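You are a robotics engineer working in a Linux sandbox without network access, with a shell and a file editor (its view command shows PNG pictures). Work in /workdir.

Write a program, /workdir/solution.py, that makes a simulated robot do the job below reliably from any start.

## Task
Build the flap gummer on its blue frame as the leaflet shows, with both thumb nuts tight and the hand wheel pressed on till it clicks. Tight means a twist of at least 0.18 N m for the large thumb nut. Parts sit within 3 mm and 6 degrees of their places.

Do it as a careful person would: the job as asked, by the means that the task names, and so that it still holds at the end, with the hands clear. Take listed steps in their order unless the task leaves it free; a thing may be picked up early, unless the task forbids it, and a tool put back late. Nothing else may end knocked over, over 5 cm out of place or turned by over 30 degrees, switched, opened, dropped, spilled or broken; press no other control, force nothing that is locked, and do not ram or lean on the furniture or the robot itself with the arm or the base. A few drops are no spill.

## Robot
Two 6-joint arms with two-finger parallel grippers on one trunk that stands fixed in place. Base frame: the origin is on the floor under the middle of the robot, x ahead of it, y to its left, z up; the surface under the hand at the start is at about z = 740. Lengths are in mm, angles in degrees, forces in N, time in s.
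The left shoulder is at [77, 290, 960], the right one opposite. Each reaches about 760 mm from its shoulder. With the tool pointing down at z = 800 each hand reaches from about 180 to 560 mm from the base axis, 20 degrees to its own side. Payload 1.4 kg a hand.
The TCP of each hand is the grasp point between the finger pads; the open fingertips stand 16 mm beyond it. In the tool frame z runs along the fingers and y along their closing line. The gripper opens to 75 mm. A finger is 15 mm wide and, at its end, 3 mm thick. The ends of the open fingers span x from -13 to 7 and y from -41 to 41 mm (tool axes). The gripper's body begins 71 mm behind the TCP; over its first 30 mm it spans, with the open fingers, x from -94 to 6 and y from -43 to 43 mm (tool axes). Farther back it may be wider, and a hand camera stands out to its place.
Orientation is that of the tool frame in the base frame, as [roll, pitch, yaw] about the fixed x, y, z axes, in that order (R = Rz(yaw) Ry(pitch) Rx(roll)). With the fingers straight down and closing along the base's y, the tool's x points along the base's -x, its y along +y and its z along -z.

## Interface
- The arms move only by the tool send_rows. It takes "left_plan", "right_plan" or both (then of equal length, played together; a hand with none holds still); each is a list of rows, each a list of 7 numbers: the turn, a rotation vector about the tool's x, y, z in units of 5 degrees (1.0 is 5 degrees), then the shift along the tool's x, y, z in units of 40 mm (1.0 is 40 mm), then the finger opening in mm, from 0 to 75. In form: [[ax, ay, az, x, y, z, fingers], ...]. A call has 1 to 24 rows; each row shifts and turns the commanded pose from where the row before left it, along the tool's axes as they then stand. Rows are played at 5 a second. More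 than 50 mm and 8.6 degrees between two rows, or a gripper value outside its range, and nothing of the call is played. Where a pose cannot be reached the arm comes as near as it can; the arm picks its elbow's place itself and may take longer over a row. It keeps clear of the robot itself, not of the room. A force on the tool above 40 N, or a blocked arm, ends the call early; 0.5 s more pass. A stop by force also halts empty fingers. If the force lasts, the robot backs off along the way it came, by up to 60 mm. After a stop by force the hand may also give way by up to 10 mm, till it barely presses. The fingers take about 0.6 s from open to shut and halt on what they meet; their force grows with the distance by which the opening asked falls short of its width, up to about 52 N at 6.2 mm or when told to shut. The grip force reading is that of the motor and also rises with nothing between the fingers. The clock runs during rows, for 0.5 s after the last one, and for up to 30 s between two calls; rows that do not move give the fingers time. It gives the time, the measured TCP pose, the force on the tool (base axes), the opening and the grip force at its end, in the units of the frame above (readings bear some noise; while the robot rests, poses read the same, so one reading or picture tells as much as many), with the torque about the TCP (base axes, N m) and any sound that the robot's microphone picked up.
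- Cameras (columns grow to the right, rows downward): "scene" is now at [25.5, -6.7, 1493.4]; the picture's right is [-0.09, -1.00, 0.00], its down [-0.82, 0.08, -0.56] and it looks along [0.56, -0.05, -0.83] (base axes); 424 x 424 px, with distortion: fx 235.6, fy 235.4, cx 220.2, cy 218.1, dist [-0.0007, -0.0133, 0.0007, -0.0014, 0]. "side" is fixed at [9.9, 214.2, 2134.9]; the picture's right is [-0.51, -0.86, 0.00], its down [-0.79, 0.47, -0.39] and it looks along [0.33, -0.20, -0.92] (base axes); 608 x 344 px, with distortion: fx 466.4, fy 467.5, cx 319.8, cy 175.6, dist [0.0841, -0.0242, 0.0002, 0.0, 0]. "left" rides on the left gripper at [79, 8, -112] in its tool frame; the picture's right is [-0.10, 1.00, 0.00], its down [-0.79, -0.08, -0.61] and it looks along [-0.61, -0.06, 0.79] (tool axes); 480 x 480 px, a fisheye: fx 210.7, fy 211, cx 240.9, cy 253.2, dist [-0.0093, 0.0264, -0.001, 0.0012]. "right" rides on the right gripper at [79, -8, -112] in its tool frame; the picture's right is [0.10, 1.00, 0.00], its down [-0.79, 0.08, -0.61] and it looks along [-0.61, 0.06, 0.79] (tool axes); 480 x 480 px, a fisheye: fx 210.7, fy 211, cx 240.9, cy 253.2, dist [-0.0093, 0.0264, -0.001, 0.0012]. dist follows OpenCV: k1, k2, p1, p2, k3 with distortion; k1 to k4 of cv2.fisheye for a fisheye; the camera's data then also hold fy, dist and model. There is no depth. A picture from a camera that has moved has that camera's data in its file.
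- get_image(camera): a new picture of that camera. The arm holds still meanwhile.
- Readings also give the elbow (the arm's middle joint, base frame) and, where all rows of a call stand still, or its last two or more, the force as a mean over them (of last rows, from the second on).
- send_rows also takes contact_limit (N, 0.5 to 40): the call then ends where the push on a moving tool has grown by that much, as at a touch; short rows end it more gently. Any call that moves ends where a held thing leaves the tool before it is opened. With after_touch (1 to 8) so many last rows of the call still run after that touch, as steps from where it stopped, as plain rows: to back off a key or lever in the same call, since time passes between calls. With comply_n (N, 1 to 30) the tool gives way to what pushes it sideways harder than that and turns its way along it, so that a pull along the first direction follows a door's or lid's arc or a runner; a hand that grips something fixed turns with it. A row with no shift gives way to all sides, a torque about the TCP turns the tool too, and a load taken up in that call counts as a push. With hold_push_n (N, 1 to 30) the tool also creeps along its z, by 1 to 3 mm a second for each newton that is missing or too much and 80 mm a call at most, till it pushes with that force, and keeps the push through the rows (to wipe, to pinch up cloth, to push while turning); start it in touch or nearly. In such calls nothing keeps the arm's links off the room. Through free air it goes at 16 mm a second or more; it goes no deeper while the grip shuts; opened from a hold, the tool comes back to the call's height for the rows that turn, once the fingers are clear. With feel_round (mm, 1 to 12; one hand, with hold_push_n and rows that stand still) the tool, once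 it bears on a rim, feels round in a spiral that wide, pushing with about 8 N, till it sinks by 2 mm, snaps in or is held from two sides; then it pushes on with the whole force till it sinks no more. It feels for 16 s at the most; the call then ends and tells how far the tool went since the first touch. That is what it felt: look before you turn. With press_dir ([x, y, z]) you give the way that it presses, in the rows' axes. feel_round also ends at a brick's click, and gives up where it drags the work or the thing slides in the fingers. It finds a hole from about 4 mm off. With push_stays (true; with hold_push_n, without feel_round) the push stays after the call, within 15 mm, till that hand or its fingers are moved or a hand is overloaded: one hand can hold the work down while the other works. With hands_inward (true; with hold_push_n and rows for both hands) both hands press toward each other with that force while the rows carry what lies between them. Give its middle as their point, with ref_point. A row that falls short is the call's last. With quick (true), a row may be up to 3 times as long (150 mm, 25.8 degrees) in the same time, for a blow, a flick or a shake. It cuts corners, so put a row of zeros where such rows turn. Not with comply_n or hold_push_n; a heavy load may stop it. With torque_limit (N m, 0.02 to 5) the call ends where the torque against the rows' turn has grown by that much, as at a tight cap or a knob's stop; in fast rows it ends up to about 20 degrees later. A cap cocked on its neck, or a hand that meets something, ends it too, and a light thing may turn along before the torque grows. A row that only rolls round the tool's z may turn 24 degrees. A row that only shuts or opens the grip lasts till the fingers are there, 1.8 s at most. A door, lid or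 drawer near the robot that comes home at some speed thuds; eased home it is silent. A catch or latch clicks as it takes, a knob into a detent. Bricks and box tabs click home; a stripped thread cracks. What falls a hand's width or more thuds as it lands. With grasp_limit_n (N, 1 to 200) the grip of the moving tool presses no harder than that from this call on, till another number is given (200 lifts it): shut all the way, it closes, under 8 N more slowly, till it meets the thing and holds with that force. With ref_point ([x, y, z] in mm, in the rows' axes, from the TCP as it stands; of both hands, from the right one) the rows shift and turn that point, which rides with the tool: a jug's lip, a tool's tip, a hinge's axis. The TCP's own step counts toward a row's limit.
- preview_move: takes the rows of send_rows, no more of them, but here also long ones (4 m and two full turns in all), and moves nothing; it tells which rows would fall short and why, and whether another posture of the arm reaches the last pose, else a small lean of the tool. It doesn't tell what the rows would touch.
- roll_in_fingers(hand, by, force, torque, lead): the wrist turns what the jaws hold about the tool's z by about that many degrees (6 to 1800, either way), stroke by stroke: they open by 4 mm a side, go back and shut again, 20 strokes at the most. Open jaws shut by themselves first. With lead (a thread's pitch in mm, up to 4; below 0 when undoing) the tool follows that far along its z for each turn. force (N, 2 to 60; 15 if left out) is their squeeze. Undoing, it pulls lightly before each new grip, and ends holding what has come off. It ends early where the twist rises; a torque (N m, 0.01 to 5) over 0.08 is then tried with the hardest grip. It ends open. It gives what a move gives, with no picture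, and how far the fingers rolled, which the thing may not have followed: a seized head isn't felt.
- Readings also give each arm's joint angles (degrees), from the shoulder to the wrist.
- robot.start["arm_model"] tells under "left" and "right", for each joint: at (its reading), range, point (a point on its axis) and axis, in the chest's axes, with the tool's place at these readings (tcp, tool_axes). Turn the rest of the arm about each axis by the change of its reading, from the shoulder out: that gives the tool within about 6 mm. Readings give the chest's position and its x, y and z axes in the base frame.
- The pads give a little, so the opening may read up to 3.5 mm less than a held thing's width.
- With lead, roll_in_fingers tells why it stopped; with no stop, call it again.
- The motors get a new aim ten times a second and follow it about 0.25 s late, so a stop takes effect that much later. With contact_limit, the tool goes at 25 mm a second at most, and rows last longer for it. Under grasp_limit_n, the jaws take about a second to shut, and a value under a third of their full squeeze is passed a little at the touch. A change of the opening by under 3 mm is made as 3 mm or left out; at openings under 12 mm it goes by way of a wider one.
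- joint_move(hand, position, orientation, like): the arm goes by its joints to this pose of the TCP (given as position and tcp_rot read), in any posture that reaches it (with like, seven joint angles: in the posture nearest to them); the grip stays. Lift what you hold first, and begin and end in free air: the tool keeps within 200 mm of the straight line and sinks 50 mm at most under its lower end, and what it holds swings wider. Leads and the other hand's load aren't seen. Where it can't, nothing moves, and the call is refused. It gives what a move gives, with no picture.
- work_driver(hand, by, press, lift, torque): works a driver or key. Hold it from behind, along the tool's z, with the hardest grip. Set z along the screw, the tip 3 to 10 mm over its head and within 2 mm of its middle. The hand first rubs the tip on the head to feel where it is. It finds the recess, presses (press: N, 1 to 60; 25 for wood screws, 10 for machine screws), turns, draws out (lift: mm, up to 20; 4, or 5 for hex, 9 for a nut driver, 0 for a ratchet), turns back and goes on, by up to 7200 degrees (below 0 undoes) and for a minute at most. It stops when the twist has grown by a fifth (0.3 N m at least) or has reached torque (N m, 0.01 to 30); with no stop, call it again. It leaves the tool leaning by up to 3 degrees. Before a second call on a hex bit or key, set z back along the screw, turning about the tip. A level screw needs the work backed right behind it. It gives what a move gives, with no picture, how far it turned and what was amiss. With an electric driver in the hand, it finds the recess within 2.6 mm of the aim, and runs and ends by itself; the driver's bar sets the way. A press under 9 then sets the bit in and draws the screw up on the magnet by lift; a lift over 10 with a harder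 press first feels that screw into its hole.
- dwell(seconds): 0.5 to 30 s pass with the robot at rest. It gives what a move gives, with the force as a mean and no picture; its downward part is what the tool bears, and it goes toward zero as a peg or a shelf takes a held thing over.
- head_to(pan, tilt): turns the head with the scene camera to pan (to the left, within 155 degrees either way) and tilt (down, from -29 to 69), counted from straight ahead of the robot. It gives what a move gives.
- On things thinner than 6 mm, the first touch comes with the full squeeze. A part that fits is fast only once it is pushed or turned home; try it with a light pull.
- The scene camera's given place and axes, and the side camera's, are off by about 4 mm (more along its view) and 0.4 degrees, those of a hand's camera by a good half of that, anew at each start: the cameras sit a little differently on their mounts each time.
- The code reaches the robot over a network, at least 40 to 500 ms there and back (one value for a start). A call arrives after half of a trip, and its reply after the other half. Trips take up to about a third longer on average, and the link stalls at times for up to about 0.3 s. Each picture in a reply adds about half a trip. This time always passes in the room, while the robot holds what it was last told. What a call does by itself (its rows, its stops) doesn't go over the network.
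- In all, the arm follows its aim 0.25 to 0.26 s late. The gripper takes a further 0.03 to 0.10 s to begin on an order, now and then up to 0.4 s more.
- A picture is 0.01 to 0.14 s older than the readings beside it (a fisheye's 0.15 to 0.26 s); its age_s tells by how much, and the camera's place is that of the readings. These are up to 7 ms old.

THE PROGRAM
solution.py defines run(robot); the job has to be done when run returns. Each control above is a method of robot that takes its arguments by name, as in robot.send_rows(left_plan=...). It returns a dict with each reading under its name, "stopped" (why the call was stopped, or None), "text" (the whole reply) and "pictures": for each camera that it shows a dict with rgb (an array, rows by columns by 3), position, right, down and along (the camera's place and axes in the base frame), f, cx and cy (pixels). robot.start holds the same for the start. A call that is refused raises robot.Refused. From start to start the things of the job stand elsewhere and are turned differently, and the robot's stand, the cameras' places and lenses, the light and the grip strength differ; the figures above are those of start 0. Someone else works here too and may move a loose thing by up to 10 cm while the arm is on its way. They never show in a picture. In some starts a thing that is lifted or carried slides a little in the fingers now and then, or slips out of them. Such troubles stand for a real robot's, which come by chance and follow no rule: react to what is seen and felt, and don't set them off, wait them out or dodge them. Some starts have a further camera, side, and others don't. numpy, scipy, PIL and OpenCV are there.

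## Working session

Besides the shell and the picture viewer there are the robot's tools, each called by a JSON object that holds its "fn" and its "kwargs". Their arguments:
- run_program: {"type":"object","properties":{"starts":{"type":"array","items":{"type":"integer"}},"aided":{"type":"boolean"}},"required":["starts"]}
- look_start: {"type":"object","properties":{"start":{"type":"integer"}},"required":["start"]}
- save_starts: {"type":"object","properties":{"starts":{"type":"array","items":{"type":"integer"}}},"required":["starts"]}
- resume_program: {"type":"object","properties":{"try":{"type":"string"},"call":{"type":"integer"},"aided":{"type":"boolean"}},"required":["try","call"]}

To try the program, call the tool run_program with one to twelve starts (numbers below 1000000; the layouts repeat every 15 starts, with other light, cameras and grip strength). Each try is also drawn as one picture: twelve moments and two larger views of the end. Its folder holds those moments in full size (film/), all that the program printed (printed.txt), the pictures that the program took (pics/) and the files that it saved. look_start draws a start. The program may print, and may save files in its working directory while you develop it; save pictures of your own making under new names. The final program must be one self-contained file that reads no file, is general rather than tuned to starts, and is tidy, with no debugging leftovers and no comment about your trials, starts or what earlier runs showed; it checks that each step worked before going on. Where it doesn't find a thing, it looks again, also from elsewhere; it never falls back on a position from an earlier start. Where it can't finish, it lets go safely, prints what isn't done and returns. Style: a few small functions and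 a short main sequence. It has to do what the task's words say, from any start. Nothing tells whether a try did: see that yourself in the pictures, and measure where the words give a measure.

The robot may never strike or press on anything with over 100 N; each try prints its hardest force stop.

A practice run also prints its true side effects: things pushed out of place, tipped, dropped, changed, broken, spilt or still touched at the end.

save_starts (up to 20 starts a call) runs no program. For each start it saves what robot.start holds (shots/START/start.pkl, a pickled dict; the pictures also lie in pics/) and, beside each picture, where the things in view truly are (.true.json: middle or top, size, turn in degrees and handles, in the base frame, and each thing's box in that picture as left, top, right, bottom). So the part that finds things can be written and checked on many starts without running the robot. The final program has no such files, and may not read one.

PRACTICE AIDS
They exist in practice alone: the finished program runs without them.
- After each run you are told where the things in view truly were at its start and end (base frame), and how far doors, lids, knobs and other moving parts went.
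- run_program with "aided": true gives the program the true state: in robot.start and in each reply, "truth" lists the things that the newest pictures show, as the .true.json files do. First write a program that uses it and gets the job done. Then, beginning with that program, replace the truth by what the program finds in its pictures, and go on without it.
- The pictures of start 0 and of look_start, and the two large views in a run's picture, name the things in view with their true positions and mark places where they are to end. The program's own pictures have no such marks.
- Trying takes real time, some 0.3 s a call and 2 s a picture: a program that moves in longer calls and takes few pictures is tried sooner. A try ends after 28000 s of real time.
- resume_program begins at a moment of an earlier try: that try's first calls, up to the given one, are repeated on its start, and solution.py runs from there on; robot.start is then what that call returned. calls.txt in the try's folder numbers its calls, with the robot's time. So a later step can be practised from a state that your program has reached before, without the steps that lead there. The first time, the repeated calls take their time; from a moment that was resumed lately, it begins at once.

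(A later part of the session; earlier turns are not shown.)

```bash
cd /workdir && cat src/c_vision.py src/e_finding.py
```

```text
# ---------------------------------------------------------------- seeing

def tint(rgb):
    light = rgb.mean(-1) + .2
    red, green, blue = np.moveaxis(rgb, -1, 0)
    return np.stack([(red - blue) / light, (green - (red + blue) / 2) / light, np.log(np.maximum(light, .1) / 1.2)], -1)


def cast(scene, rays):
    """Depth, colour and normal at which rays from the camera meet the scene: (shape, pose in the camera) pairs."""
    normals = np.vstack([shape.normals @ where[:3, :3].T for shape, where in scene]).astype(np.float32)
    offsets = np.concatenate([shape.offsets + shape.normals @ where[:3, :3].T @ where[:3, 3] for shape, where in scene])
    solids = [solid for shape, _ in scene for solid in shape.solids]
    first = np.cumsum([0] + [len(solid.offsets) for solid in solids[:-1]])
    slope = rays.astype(np.float32) @ normals.T + np.float32(1e-9)
    reach, far = (offsets - .03).astype(np.float32) / slope, np.float32(1e9)
    enter = np.where(slope < 0, reach, -far)
    near = np.maximum.reduceat(enter, first, 1)
    near[(near > np.minimum.reduceat(np.where(slope < 0, far, reach), first, 1)) | (near < 0)] = far
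    depth, colours = near.min(1), np.array([solid.colour for solid in solids])
    return depth, np.where(depth < far, colours[near.argmin(1)], 0), normals[(enter == depth[:, None]).argmax(1)]


class View:
    """A picture of a hand's fisheye camera, balanced on the grey gripper so that the bench is about 1, 1, 1."""

    def __init__(self, picture, hand):
        self.hand, self.joints = hand, hand.joints
        self.focal, self.centre = np.float32([(picture["f"], picture["fy"]), (picture["cx"], picture["cy"])])
        self.bend = np.float32([*picture["dist"][::-1], 1])
        self.gripper = Shape(*finger(-1, hand.gap, 1.2), *finger(1, hand.gap, 1.2), *PALM, step=50)
        grey = picture["rgb"][400:450, 215:265].mean((0, 1)) + 1
        self.white = 100 * grey / grey.mean() * [1.025, 1.01, .965]
        self.rgb = (picture["rgb"] / self.white).astype(np.float32)

    @property
    def pose(self):
        return self.hand.tool_at(self.joints) @ self.hand.mount

    def project(self, points):
        """Pixels of points in the camera's axes."""
        off = norm(points[..., :2])[..., None] + 1e-9
        angle = np.arctan2(off, points[..., 2:])
        return points[..., :2] / off * angle * np.polyval(self.bend, angle ** 2) * self.focal + self.centre

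    def rays(self, pixels):
        flat = (pixels - self.centre) / self.focal
        angle = off = norm(flat)[..., None] + 1e-9
        for _ in range(8):
            angle = off / np.polyval(self.bend, angle ** 2)
        return np.concatenate([flat / off * np.sin(angle), np.cos(angle)], -1)

    def inside(self, pixels):
        return ((pixels > 3) & (pixels < len(self.rgb) - 4)).all(-1) & (norm(pixels - self.centre) < 235)

    def hidden(self, pixels):
        """Whether the gripper covers these pixels."""
        mask = np.zeros(self.rgb.shape[:2], np.uint8)
        for solid in self.gripper.solids:
            for face in solid.faces:
                cv2.fillConvexPoly(mask, self.project(carry(inv(self.hand.mount), face)).round().astype(np.int32), 1)
        return cv2.remap(cv2.dilate(mask, np.ones((11, 11))), pixels.astype(np.float32), None, cv2.INTER_NEAREST) > 0

    def sample(self, pixels, smooth=cv2.INTER_LINEAR):
        return cv2.remap(self.rgb, pixels.astype(np.float32), None, smooth)

    def scene(self, shape, where, others):
        """The shape, the gripper and such other things as lie in line with the shape, in the camera's axes."""
        if others is None:
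            return [(shape, inv(self.pose) @ where)]
        scene = [(s, inv(self.pose) @ p) for s, p in [(shape, where), *[(o.shape, o.pose) for o in others]]]
        middles = np.array([carry(p, s.middle)[0] for s, p in scene])
        sizes = np.arcsin(np.minimum([s.radius for s, _ in scene] / norm(middles), 1))
        near = np.arccos(np.clip(unit(middles) @ unit(middles[0]), -1, 1)) < sizes + sizes[0]
        return [*itertools.compress(scene, near), (self.gripper, inv(self.hand.mount))]


class Edges:
    """The edges of a shape that should show in a view, and the steps of colour that are due across them."""

    def __init__(self, view, shape, where, others, most=800):
        scene = view.scene(shape, where, others)
        self.view, self.pose = view, scene[0][1]
        points, tangents, bevels = shape.outline(inv(self.pose)[:3, 3])
        seen = carry(self.pose, points)
        keep = np.flatnonzero(view.inside(view.project(seen)))
        keep = keep[np.linspace(0, len(keep) - 1, min(len(keep), most)).astype(int)]
        keep = keep[cast(scene, unit(seen[keep]))[0] > norm(seen[keep]) - 1 - 4 * bevels[keep]]
        if len(keep) < 8:
            raise Trouble("the thing is out of sight")
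        pixels = view.project(seen[keep])
        across = unit(view.project(seen[keep] + .1 * tangents[keep] @ self.pose[:3, :3].T) - pixels) @ [[0, 1], [-1, 0]]
        gap = (.9 + 95 * bevels[keep] / norm(seen[keep]))[:, None] * across
        (_, a, facing_a), (_, b, facing_b) = (cast(scene, view.rays(pixels + s * gap)) for s in BOTH)
        real = ((a != b) | ((facing_a * facing_b).sum(1) < .8)) & (a + b > 0) & (a != FINGER) & (b != FINGER)
        if real.sum() < 8:
            raise Trouble("the thing is hidden")
        self.points, self.pixels, self.across = points[keep[real]], pixels[real], across[real]
        step = np.nan_to_num(TINTS[b[real]] - TINTS[a[real]])
        hue = norm(step[:, :2])[:, None]
        self.due = np.where(hue > .3, step * [1, 1, 0] / (.4 * hue ** 2 + 1e-6), np.sign(step) * [0, 0, 6.5])
        self.worth = np.where(self.due.any(1), 1, .5)
        sorts = 64 * np.maximum(a, b)[real] + 4 * np.minimum(a, b)[real] + np.abs(tangents[keep[real]]).argmax(1)
        self.rarity = (np.bincount(sorts)[sorts] + 6.0) ** -.6

    def share(self, weights):
        """How much of the edges these weights stand for; each sort of edge has a say, however short it is."""
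        return self.rarity @ weights / (self.rarity @ self.worth + .5)

    def contrast(self, before, after):
        agree = np.clip(np.einsum("ijk,ik->ij", tint(after) - tint(before), self.due), 0, 1)
        step = norm(after - before) / (after + before + .6).mean(-1)
        return np.where(self.worth[:, None] < 1, .5, agree) * step ** 2 / (step ** 2 + .12 ** 2)

    def search(self, reach):
        """Lists the steps in the picture along each edge's normal, with their weights."""
        offsets = np.arange(-reach - 1.5, reach + 1.6, .5)
        lines = self.pixels[:, None] + offsets[:, None] * self.across[:, None]
        along = (self.across @ [[0, 1], [-1, 0]])[:, None]
        colours = sum(self.view.sample(lines + s * along, cv2.INTER_CUBIC) for s in (-.8, 0, .8)) / 3
        steps = norm(colours[:, 2:] - colours[:, :-2])
        a, b, c = steps[:, 1:-3], steps[:, 2:-2], steps[:, 3:-1]
        peak = (b > a) & (b >= c)
        self.offsets = offsets[3:-3] + peak * .25 * (a - c) / np.minimum(a - 2 * b + c, -1e-6)
        self.weights = peak * self.contrast(colours[:, :-6], colours[:, 6:])

    def match(self, moved, blur):
        weights = self.weights * np.exp(-(self.offsets - moved[:, None]) ** 2 / (2 * blur ** 2))
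        best = np.arange(len(moved)), weights.argmax(1)
        return self.offsets[best] - moved, weights[best]

    def slopes(self):
        """How far each edge moves in the picture when the shape turns or shifts in its own axes."""
        seen = carry(self.pose, self.points)
        slope = np.stack([((self.view.project(seen + .01 * axis) - self.pixels) * self.across).sum(1) * 100
                          for axis in self.pose[:3, :3].T], 1)
        return np.hstack([np.radians(np.cross(self.points, slope)), slope])

    def best_slide(self, reach):
        """The pixel of the edges' middle before and after the slide that lays them best on the picture, and a score."""
        stride = 1 + reach // 12
        slides = np.mgrid[-reach:reach + 1:stride, -reach:reach + 1:stride].reshape(2, -1).T
        sides = (self.view.sample((self.pixels + s * (.5 + .7 * stride) * self.across)[:, None] + slides) for s in BOTH)
        scores = self.share(self.contrast(*sides))
        return self.pixels.mean(0) + [(0, 0), slides[scores.argmax()]], scores.max()


def slide(view, shape, guess, reach, others=()):
    """Moves the shape level by up to about reach, to where its edges agree best with the picture."""
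    edges = Edges(view, shape, guess, others, 250)
    middle = carry(guess, edges.points.mean(0))[0] - view.pose[:3, 3]
    pixels, score = edges.best_slide(int(reach * view.focal[0] / norm(middle)) + 1)
    old, new = (ray * middle[2] / min(ray[2], -.1) for ray in view.rays(pixels) @ view.pose[:3, :3].T)
    return shift(*(new - old)[:2]) @ guess, score


class Fit:
    """A shape's pose as seen in a view, the share of its edges that were found, and how certain the pose is."""

    def __init__(self, view, where, share, certainty):
        self.view, self.in_camera, self.share, self.certainty = view, inv(view.pose) @ where, share, certainty

    @property
    def pose(self):
        return self.view.pose @ self.in_camera


def refine(view, shape, guess, spread, others=(), blurs=(3, 1.5, .8), start=None):
    """Lays the shape's edges on the picture. spread: how far off the guess may be, as turns and shifts in the
    shape's axes."""
    where, trust = guess if start is None else start, np.diag(1 / np.square(spread, dtype=float))
    for blur in blurs:
        edges = Edges(view, shape, where, others)
        edges.search(int(2 * blur + 1.5))
        slopes, strayed, change = edges.slopes(), difference(guess, where), np.zeros(6)
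        for narrowing in (1, 1, .8, .8, .6, .6, .6):
            errors, weights = edges.match(slopes @ change, blur * narrowing)
            pull = slopes.T * weights * min(4, 400 / len(weights))
            change += np.linalg.solve(pull @ slopes + trust, pull @ errors - trust @ (change + strayed))
        where = where @ nudge(change)
    return Fit(view, where, edges.share(edges.match(slopes @ change, 1)[1]), pull @ slopes)


# ---------------------------------------------------------------- finding things

LYING = np.array([.5, .5, 10, 10, 10, 2])
CELL = 2.0


class TopView:
    """A view laid flat on the bench, as if seen from straight above."""

    def __init__(self, view, size=460):
        self.view, self.eye, self.size = view, view.pose[:3, 3], size
        ahead = view.pose[:3, :3] @ [0, -.35, .94]
        middle = self.eye[:2] + 200 * ahead[:2]
        steps = (np.arange(size) - size / 2) * CELL
        self.grid = np.stack(np.meshgrid(middle[0] + steps, middle[1] + steps, [BENCH]), -1)[:, :, 0].astype(np.float32)
        pixels = view.project(carry(inv(view.pose).astype(np.float32), self.grid))
        rgb, self.seen = view.sample(pixels), view.inside(pixels) & ~view.hidden(pixels)
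        around = cv2.medianBlur((rgb.mean(-1) * 100).clip(0, 255).astype(np.uint8), 81).astype(np.float32) / 100
        self.tint = tint(rgb / around.clip(.6, 1.5)[..., None])
        slope = ((cv2.Sobel(rgb, -1, 1, 0) + 1j * cv2.Sobel(rgb, -1, 0, 1)) ** 2).sum(-1) / (rgb.mean(-1) + .3) ** 2
        slope *= self.seen / (np.abs(slope) + 1)
        self.slope = cv2.GaussianBlur(slope.real, (0, 0), .8) + 1j * cv2.GaussianBlur(slope.imag, (0, 0), .8)
        self.seen &= norm(self.grid - self.eye) < 560
        self.plain = self.seen & (np.abs(self.slope) < .08) & (np.abs(tint(rgb)) < [.2, .08, .55]).all(-1)
        self.busy = self.seen & (cv2.blur(np.abs(self.slope), (25, 25)) > .03) & (cv2.blur(np.float32(self.plain), (80, 80)) > .12)

    def candidates(self, kind, most):
        """Likely poses of a kind of thing, with scores for its colour and outline."""
        _, rest, level, colour, symmetry = KINDS[kind][:5]
        shape, wanted = SHAPES[kind], np.array(COLOURS[colour], np.float32)
        scale = (self.eye[2] - BENCH) / (self.eye[2] - BENCH - rest - level)
        off = ((self.tint - wanted) / np.float32([.15 + .3 * abs(wanted[0]), .2, .6]))[..., np.isfinite(wanted)]
        alike = self.seen * np.exp(-(off ** 2).sum(-1) / 2)
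        level_points = np.abs(shape.points[:, 2] - level) < (16 if kind == "block" else .5)
        rim = np.flatnonzero(level_points & (np.abs(shape.tangents[:, 2]) < .1))
        rim = rim[np.linspace(0, len(rim) - 1, 40).astype(int)]
        body = np.vstack([solid.corners for solid in shape.solids if solid.colour == list(COLOURS).index(colour)])
        area = body.min(0) + np.ptp(body, axis=0) * np.mgrid[.2:.8:4j, .2:.8:3j, 0:1].reshape(3, -1).T
        possible = self.busy & (cv2.dilate(alike, np.ones((int(shape.radius / 6) + 1,) * 2)) > .5)
        spots = np.flatnonzero(possible)[::1 + int(shape.radius / 35)].astype(np.int32)
        yaws = np.arange(0, symmetry or 1, 30 if kind in ("frame", "block") else 400 / shape.radius)
        scores = np.zeros((len(yaws), len(spots)))
        for score, rotation in zip(scores, about("z", yaws)):
            on_rim, on_area = (np.int32(np.round(points @ rotation.T * scale / CELL) @ [1, self.size, 0])[:, None] + spots
                               for points in (shape.points[rim], area))
            due = -np.conj(shape.tangents[rim] @ rotation.T @ [1, 1j, 0]).astype(np.complex64) ** 2
            outline = (due @ self.slope.take(on_rim, mode="clip")).real / len(rim)
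            score += (outline + (colour != "steel") * .3) * alike.take(on_area, mode="clip").mean(0)
        places = self.eye + (self.grid.reshape(-1, 3)[spots] - self.eye) / scale - level * UP
        best, found = scores.max(0), []
        while len(found) < most and (best > .17).any():
            i = best.argmax()
            found.append((pose(about("z", yaws[scores[:, i].argmax()]), places[i]), best[i]))
            best = best * (norm(places - places[i]) > max(25, shape.radius / 2))
        return found


def examine(view, kind, guess, reach=8, others=(), spread=LYING):
    """The best fit of a thing near a guess whose turn is uncertain."""
    shape, symmetry = SHAPES[kind], KINDS[kind][4]
    yaws = np.arange(0, symmetry or 1, 15 if kind in ("frame", "block") else 180)
    try:
        slid = sorted((slide(view, shape, guess @ pose(rotation), reach, others) for rotation in about("z", yaws)),
                      key=lambda item: -item[1])
        blurs = (4, 3, 1.5, .8) if shape.radius > 60 else (2, 1.2, .8)
        return max((refine(view, shape, where, spread, others, blurs) for where, _ in slid[:2]), key=lambda fit: fit.share)
    except Trouble:
        return Fit(view, guess, 0, None)


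def sightings(tops, kinds, others=(), spread=LYING):
    """Things of these kinds in the top views, each as its support, its kind and its fits; the likeliest come first."""
    found = []
    for kind in kinds:
        count, symmetry = KINDS[kind][0], KINDS[kind][4]
        fits = [(score, examine(top.view, kind, guess, 30 if kind == "frame" else 7, others, spread))
                for top in tops for guess, score in top.candidates(kind, count + 1)]
        fits = sorted([(score * fit.share ** 2, fit) for score, fit in fits if fit.share > .2], key=lambda item: -item[0])
        while fits:
            off = np.array([difference(fits[0][1].pose, fit.pose) for _, fit in fits])
            same = norm(off[:, 3:5]) < 25 + SHAPES[kind].radius / 4
            askew = np.abs((off[:, 2] + symmetry / 2) % symmetry - symmetry / 2) > 12 if symmetry else False
            agreeing = list(itertools.compress(fits, same & ~np.array(askew)))
            found.append((sum(score for score, _ in agreeing[:3]), kind, [fit for _, fit in agreeing]))
            fits = list(itertools.compress(fits, ~same))
    return sorted(found, key=lambda item: -item[0])


def levelled(kind, where):
    """The pose of a thing that lies ready on the bench, nearest to a measured one."""
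    return on_bench(*where[:2, 3], np.degrees(np.arctan2(where[1, 0], where[0, 0]))) @ shift(z=KINDS[kind][1])


def align_camera(hand, views):
    """Corrects the camera's place on the gripper by how the fingers show in its pictures."""
    fingers = Shape(*finger(-1, hand.gap, colour="black")[:2], *finger(1, hand.gap, colour="black")[:2])
    fits = [refine(view, fingers, hand.tool_at(view.joints), [.2, .2, .2, 3, 3, 3], None, (4, 3, 2, 1, .8)) for view in views]
    best = sorted(fits, key=lambda fit: -fit.share)[:5]
    hand.mount = shift(*-np.median([(hand.mount @ fit.in_camera)[:3, 3] for fit in best], 0)) @ hand.mount


def calibrate(hands, seen):
    """Finds the joints' zero errors, and the things' poses, with which all the fits of each thing agree."""
    things = [thing for thing, _ in seen]
    index, fits = zip(*[(i, fit) for i, (_, fits) in enumerate(seen) for fit in fits])
    views = list({id(fit.view): fit.view for fit in fits}.values())
    start, in_camera = np.array([thing.pose for thing in things]), np.array([fit.in_camera for fit in fits])
    for where, i, fit in zip(in_camera, index, fits):
        symmetry = KINDS[things[i].kind][4] or 1
        where[:] = where @ pose(about("z", symmetry * np.round(difference(fit.pose, start[i])[2] / symmetry)))
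    floor = np.diag(np.square([.4, .4, .4, 1.5, 1.5, 1.5]))
    weights = np.array([np.linalg.cholesky(inv(inv(fit.certainty / 4 + 1e-4 * np.eye(6)) + floor)).T for fit in fits])
    weights[[KINDS[things[i].kind][4] == 0 for i in index], :, 2] = 0

    def errors(values):
        for hand, offsets in zip(hands, values[:12].reshape(2, 6)):
            hand.offsets = offsets
        moves = values[12:].reshape(-1, 3)
        poses = start @ pose(about("z", moves[:, 2]), moves * [1, 1, 0])
        for thing, where in zip(things, poses):
            thing.put(where)
        cameras = {id(view): view.pose for view in views}
        off = difference(np.array([cameras[id(fit.view)] for fit in fits]) @ in_camera, poses[list(index)])
        return np.r_[np.einsum("ijk,ik->ij", weights, off).ravel(), values[:12] / np.tile([.7, 1, 1, 2, 2, 2], 2), values[12:] / 50]

    values = np.r_[hands[0].offsets, hands[1].offsets, np.zeros(3 * len(things))]
    errors(least_squares(errors, values, loss="soft_l1", x_scale="jac", max_nfev=15).x)


def overlap(a, b):
    """Whether the middle of one thing lies within the outline of the other, or nearly."""
    return any((np.abs(carry(inv(p.pose), q.place)[0] - p.shape.middle)[:2] < (p.shape.high - p.shape.middle)[:2] + 12).all()
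               for p, q in ((a, b), (b, a)))


def add_things(things, found):
    """Adds the likeliest of the found things till none of a kind is missing; gives them with their fits."""
    added = []
    for _, kind, fits in found:
        new = Thing(kind, levelled(kind, fits[0].pose))
        rivals = [thing for thing in things if {thing.kind, kind} not in ({"rack", "brass roller"}, {"rack", "red roller"})]
        if sum(thing.kind == kind for thing in things) < KINDS[kind][0] and not any(overlap(new, thing) for thing in rivals):
            things.append(new)
            added.append((new, fits))
    return added
```

```bash
cd /workdir && cat src/f_planning.py src/g_handling.py
```

```text
# ---------------------------------------------------------------- planning

Grasp = collections.namedtuple("Grasp", "tool width cost")
Leg = collections.namedtuple("Leg", "hand grasp opening source target")


def clearance(points, things):
    """How far each set of points keeps from the things, which count as solid down to the bench."""
    gaps = np.full(points.shape[:-1], 25.0)
    for thing in things:
        shape, where = thing.shape, thing.pose
        corners = carry(where, shape.corners)
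        near = ((points > corners.min(0) - [25, 25, 200]) & (points < corners.max(0) + 25)).all(-1)
        if near.any():
            normals = shape.normals @ where[:3, :3].T
            offsets = shape.offsets + normals @ where[:3, 3] + 1e3 * (normals[:, 2] < -.3)
            outside = points[near].astype(np.float32) @ normals.T.astype(np.float32) - offsets.astype(np.float32)
            gaps[near] = np.minimum(gaps[near], np.maximum.reduceat(outside, shape.first, 1).min(1))
    return gaps.min(-1)


@functools.lru_cache
def grasps(kind):
    """The ways to hold a part, with the tool's pose in the part's axes."""
    found, tip = [], finger(1, 0)[0].corners
    flips, tilts = (0, 180) if KINDS[kind].period == 360 else (0,), (*range(-50, 51, 10), -45, 45, 54, 57)
    for axis, width, height, lowest, reach in KINDS[kind].grips:
        for flip, tilt, off in itertools.product(flips, tilts, sorted({-reach, 0, reach})):
            tool = pose(about("y", -tilt) @ DOWN, (off, 0, height)) @ shift(2, 0, -9)
            tool = shift(z=max(0, lowest - carry(tool, tip)[:, 2].min())) @ tool
            cost = (tilt / 30) ** 2 + 5 * (off != 0) + 3 * (width > KINDS[kind].grips[0][1])
            found.append(Grasp(pose(about("z", flip + 90 * (axis == "x"))) @ tool, width, cost))
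    return found


def strain(hand, tools, rise):
    """How awkward it is for an arm to take these poses and to rise straight up from them."""
    margins = np.minimum(hand.margin(tools), hand.margin(shift(z=rise) @ tools))
    return np.where(margins > 1.5, 8 * np.exp(-np.abs(margins) / 8), np.inf)


def crowding(hand, tool, gap, things, least):
    """How near the hand comes to the things and the bench at this pose, as a cost."""
    hull = hand.hull(hand.joints_for(tool), gap)
    heights = hull[:, 2] - BENCH
    room = min(clearance(hull, things), np.where(norm(hull - tool[:3, 3]) < 60, 10 * heights + 20, heights - 3).min())
    return 5 * np.exp(-room / 3) if room > least else np.inf


class Station:
    """Places at which a part may rest, with what it costs to have each hand and grasp there. The fingers open by
    play on each side; at a place that is askew, they turn the part by that much as they shut."""

    def __init__(self, hands, kind, places, things, rise=30, play=8, least=2, askew=0):
        self.hands, self.grasps, self.things, self.least = hands, grasps(kind), things, least
        self.poses = np.reshape(places, (-1, 1, 4, 4)) @ symmetries(kind)
        self.tools = self.poses[:, :, None] @ np.array([grasp.tool for grasp in self.grasps])
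        askew = np.radians(np.abs(askew) + np.zeros(len(self.poses)))[:, None]
        widths = [grasp.width for grasp in self.grasps] / np.cos(askew) + 15 * np.tan(askew)
        self.openings = np.minimum(widths + 2 * play, 75)
        extra = np.where(widths < 68, 25 * askew, np.inf)[:, None]
        self.costs = np.array([strain(hand, self.tools, rise) + extra for hand in hands])
        self.checked = np.zeros(self.costs.shape, bool)

    def best(self):
        """The cost for each place and each pair of hand and grasp."""
        return np.hstack(self.costs.min(2))

    def check(self, place, pair):
        """Gives the part's best pose for this pair, and whether its cost already included the crowding."""
        side, grasp = divmod(pair, len(self.grasps))
        at = side, place, self.costs[side, place, :, grasp].argmin(), grasp
        known, self.checked[at] = self.checked[at], True
        if not known:
            self.costs[at] += crowding(self.hands[side], self.tools[at[1:]], self.openings[place, grasp], self.things, self.least)
        return self.poses[at[1:3]], known


def route(*stations):
    """The cheapest way of a part through these stations, as its cost and its legs."""
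    hands, ways = stations[0].hands, stations[0].grasps
    price = np.tile([grasp.cost for grasp in ways], len(hands)) + 8
    for _ in range(800):
        totals, choices = np.zeros(1), []
        for here, there in zip(stations, stations[1:]):
            holding = totals[:, None] + here.best() + price
            arriving = holding.min(0) + there.best()
            totals = arriving.min(1)
            choices.insert(0, (here, there, holding.argmin(0), arriving.argmin(1)))
        if not np.isfinite(totals.min()):
            break
        place, legs, sure = totals.argmin(), [], True
        for here, there, origins, pairs in choices:
            pair, (side, grasp) = pairs[place], divmod(pairs[place], len(ways))
            (target, a), (source, b) = there.check(place, pair), here.check(origins[pair], pair)
            place, sure = origins[pair], sure and a and b
            legs.insert(0, Leg(hands[side], ways[grasp], here.openings[place, grasp], source, target))
        if sure:
            return totals.min(), legs
    return np.inf, []


# ---------------------------------------------------------------- handling parts

class Work:
    """The robot's hands and what is known about the bench."""

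    def __init__(self, robot):
        self.hands, self.things = [Hand(robot, "left"), Hand(robot, "right")], []

    @property
    def frame(self):
        return self.things[0]

    def besides(self, *things):
        return [thing for thing in self.things if thing not in things]


def parked(hand):
    return np.array([60 * hand.side, -25, 15, -10, 0, 0.0])


def lifted(tool, height):
    return shift(z=height - tool[2, 3]) @ tool


def travel(work, hand, goal):
    """Takes a hand up, over everything and down to a pose, once the other hand is out of the way."""
    for other in work.hands:
        if other is not hand and hand.name and np.abs(other.joints - parked(other)).max() > 8 and not other.force.any():
            cross(work, other, other.tool_at(parked(other)))
    cross(work, hand, goal)


def cross(work, hand, goal):
    start, load = hand.pose, carry(hand.held.local, hand.held.shape.points[::9]) if hand.held else np.zeros((1, 3))
    for height in max(start[2, 3], goal[2, 3]) + np.arange(0, 260, 20):
        over = np.linspace(*(hand.nearest(lifted(tool, height)) for tool in (start, goal)), 24)
        points = np.hstack([hand.hull(over, max(hand.gap, hand.opening)), carry(hand.tool_at(over), load)])
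        if clearance(points, work.besides(hand.held)).min() > 18 and points[..., 2].min() > BENCH + 50:
            break
    hand.glide([*hand.way(start, lifted(start, height)), *over, *hand.way(lifted(goal, height), goal)])


def track(work, view, thing, spread, reach=0, guess=None):
    """Fits a thing in a view near where it is thought to be."""
    kind, others = KINDS[thing.kind], work.besides(thing)
    guess, start = thing.pose if guess is None else guess, thing.pose
    spread = np.where([not "roller" in thing.kind, 1, kind.period, 1, 1, 1], spread, .01)
    try:
        if reach:
            guess = start = slide(view, thing.shape, guess, reach, others)[0]
        return refine(view, thing.shape, guess, spread, others, start=start)
    except Trouble:
        return Fit(view, guess, 0, None)


def see_frame(work, view, reach=0):
    frame = work.frame
    fit = track(work, view, frame, [1, 1, 3, 5, 5, 4], reach, levelled("frame", frame.pose))
    if fit.share < .3:
        raise Trouble("the frame is not where it was")
    frame.put(fit.pose)


def see_held(work, view):
    """Measures how the held part lies in the fingers, which leave it free only along their pads."""
    hand, part = view.hand, view.hand.held
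    closing = np.abs(part.local[1, :3])
    fit = track(work, view, part, np.r_[.7 + 3 * closing, 3 - 2.6 * closing])
    if fit.share < .25:
        raise Trouble(f"the {part.kind} is not in the fingers as it was")
    part.put(fit.pose, hand)


def pick(work, part, leg):
    hand, grasp = leg.hand, leg.grasp
    approach = inv(part.pose) @ leg.source @ grasp.tool
    hand.opening = 75
    travel(work, hand, shift(z=75) @ part.pose @ approach)
    fit = track(work, hand.look(), part, [1, 1, 6, 8, 8, 3], 14)
    if fit.share < .3:
        raise Trouble(f"the {part.kind} is not where it was")
    part.put(fit.pose)
    hand.opening = leg.opening
    goal = pose((levelled(part.kind, part.pose) @ approach)[:3, :3], (part.pose @ approach)[:3, 3])
    hand.move(goal, .6)
    hand.settle(goal, goal[:3, 3], np.array([2, 2, 2, 1.5, 1.5, 1.2]), tries=3)
    off = difference(hand.pose, goal) * [0, 1, 0, 1, 0, 1]
    hand.grip(0)
    if abs(hand.gap - grasp.width + 1) > 3.5:
        raise Trouble(f"the fingers did not get the {part.kind}")
    hand.held = part
    part.put(hand.pose @ nudge(off) @ inv(grasp.tool), hand)
    hand.move(shift(z=35) @ hand.pose, .6)


def holding(hand, where):
    """The tool's pose that brings the held part to where."""
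    return where @ inv(hand.held.local)


def let_go(hand, on=None, play=5, rise=40):
    part, hand.held = hand.held, None
    part.put(part.pose, on)
    hand.grip(min(75, hand.gap + 2 * play))
    hand.move(shift(z=rise) @ hand.pose, .5)


def set_down(work, hand, where):
    part = hand.held
    travel(work, hand, holding(hand, shift(z=30) @ where))
    see_held(work, hand.look())
    hand.move(holding(hand, shift(z=-2) @ where), .3)
    let_go(hand, play=8)
    part.put(levelled(part.kind, part.pose))


def enter(work, hand, seat, gate):
    """Lines the held part up over the mouth of a fit and lowers it in; tries to either side if it catches."""
    part = hand.held

    def at(height, aside=0):
        return work.frame.pose @ shift(aside, 0, height - seat[2, 3]) @ seat

    def height():
        return (inv(work.frame.pose) @ part.pose)[2, 3]

    turns = min(1.5, 45 / part.shape.radius)
    for aside in (0, 0, .8, -.8, 1.6, -1.6):
        hand.move(holding(hand, at(gate + 9)), .4)
        for _ in range(2):
            view = hand.look()
            see_held(work, view)
            see_frame(work, view)
            before = hand.joints
            hand.settle(holding(hand, at(gate, aside)), at(gate)[:3, 3], np.array([1.2, 1.2, turns, .5, .5, .5]), dip=True)
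            if np.abs(hand.joints - before).max() < .5:
                break
        depth = max(gate - 9, seat[2, 3] - 4)
        hand.dip(part.place, height() - depth)
        if height() < depth + 5.5:
            return
    raise Trouble(f"the {part.kind} does not go in")


def mount(work, hand, seat):
    """Lowers the held part to its seat and lets go of it."""
    part, frame = hand.held, work.frame
    gates, level = KINDS[part.kind].gates, seat[2, 3]
    travel(work, hand, holding(hand, frame.pose @ shift(z=gates[0] + 30 - level) @ seat))
    view = hand.look()
    see_held(work, view)
    see_frame(work, view, 12)
    for gate in gates:
        enter(work, hand, seat, gate)
    hand.move(holding(hand, frame.pose @ shift(z=-4) @ seat), .25)
    if (inv(frame.pose) @ part.pose)[2, 3] > level + 2.5:
        raise Trouble(f"the {part.kind} sticks on its way down")
    let_go(hand, frame, 3.5, gates[0] + 15 - level)
    part.put(frame.pose @ seat, frame)


def seated(work, hand, part):
    """Looks whether a part sits at its seat."""
    view = hand.look()
    see_frame(work, view)
    fit = track(work, view, part, [2, 2, 2, 2, 2, 2])
    off = difference(part.pose, fit.pose)
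    return fit.share > .25 and norm(off[:3]) < 5 and norm(off[3:]) < 2.8


def spots(work, part):
    """Free places on the bench at which a part may be set down."""
    grid = np.mgrid[200:640:20, -640:641:20].reshape(2, -1).T
    points = np.vstack([carry(thing.pose, thing.shape.points[::5]) for thing in work.besides(part)])[:, :2]
    room = np.minimum(cKDTree(points).query(grid)[0], work.room(grid)) - part.shape.radius
    found = []
    while len(found) < 30 and room.max() > 18:
        reach = np.min([norm(grid - hand.shoulder[:2]) for hand in work.hands], 0)
        found.append(grid[np.where(room > 18, np.minimum(room, 40) - np.abs(reach - 380) / 8, -np.inf).argmax()])
        room[norm(grid - found[-1]) < 50] = 0
    yaws = np.arange(0, KINDS[part.kind].period or 1, 30)
    return [on_bench(x, y, yaw) @ shift(z=-part.shape.low[2]) for x, y in found for yaw in yaws]


def plan(work, part, seat):
    """The legs that take a part to its seat, straight or by way of one or two free places."""
    hands, kind, others = work.hands, part.kind, work.besides(part)
    askew = [0] if "roller" in kind or not KINDS[kind].period else [0, -15, 15, -30, 30, -42, 42]
    source = Station(hands, kind, part.pose @ pose(about("z", askew)), others, askew=askew)
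    goal = Station(hands, kind, work.frame.pose @ seat, others, KINDS[kind].gates[0] + 12 - seat[2, 3], 3, -2)
    routes = [route(source, goal)]
    if routes[0][0] > 20 and "roller" not in kind and (free := spots(work, part)):
        between = Station(hands, kind, free, others)
        routes += [route(source, between, goal)]
        routes += [route(source, between, between, goal)] if routes[1][0] > 32 else []
    return min(routes, key=lambda item: item[0])
```

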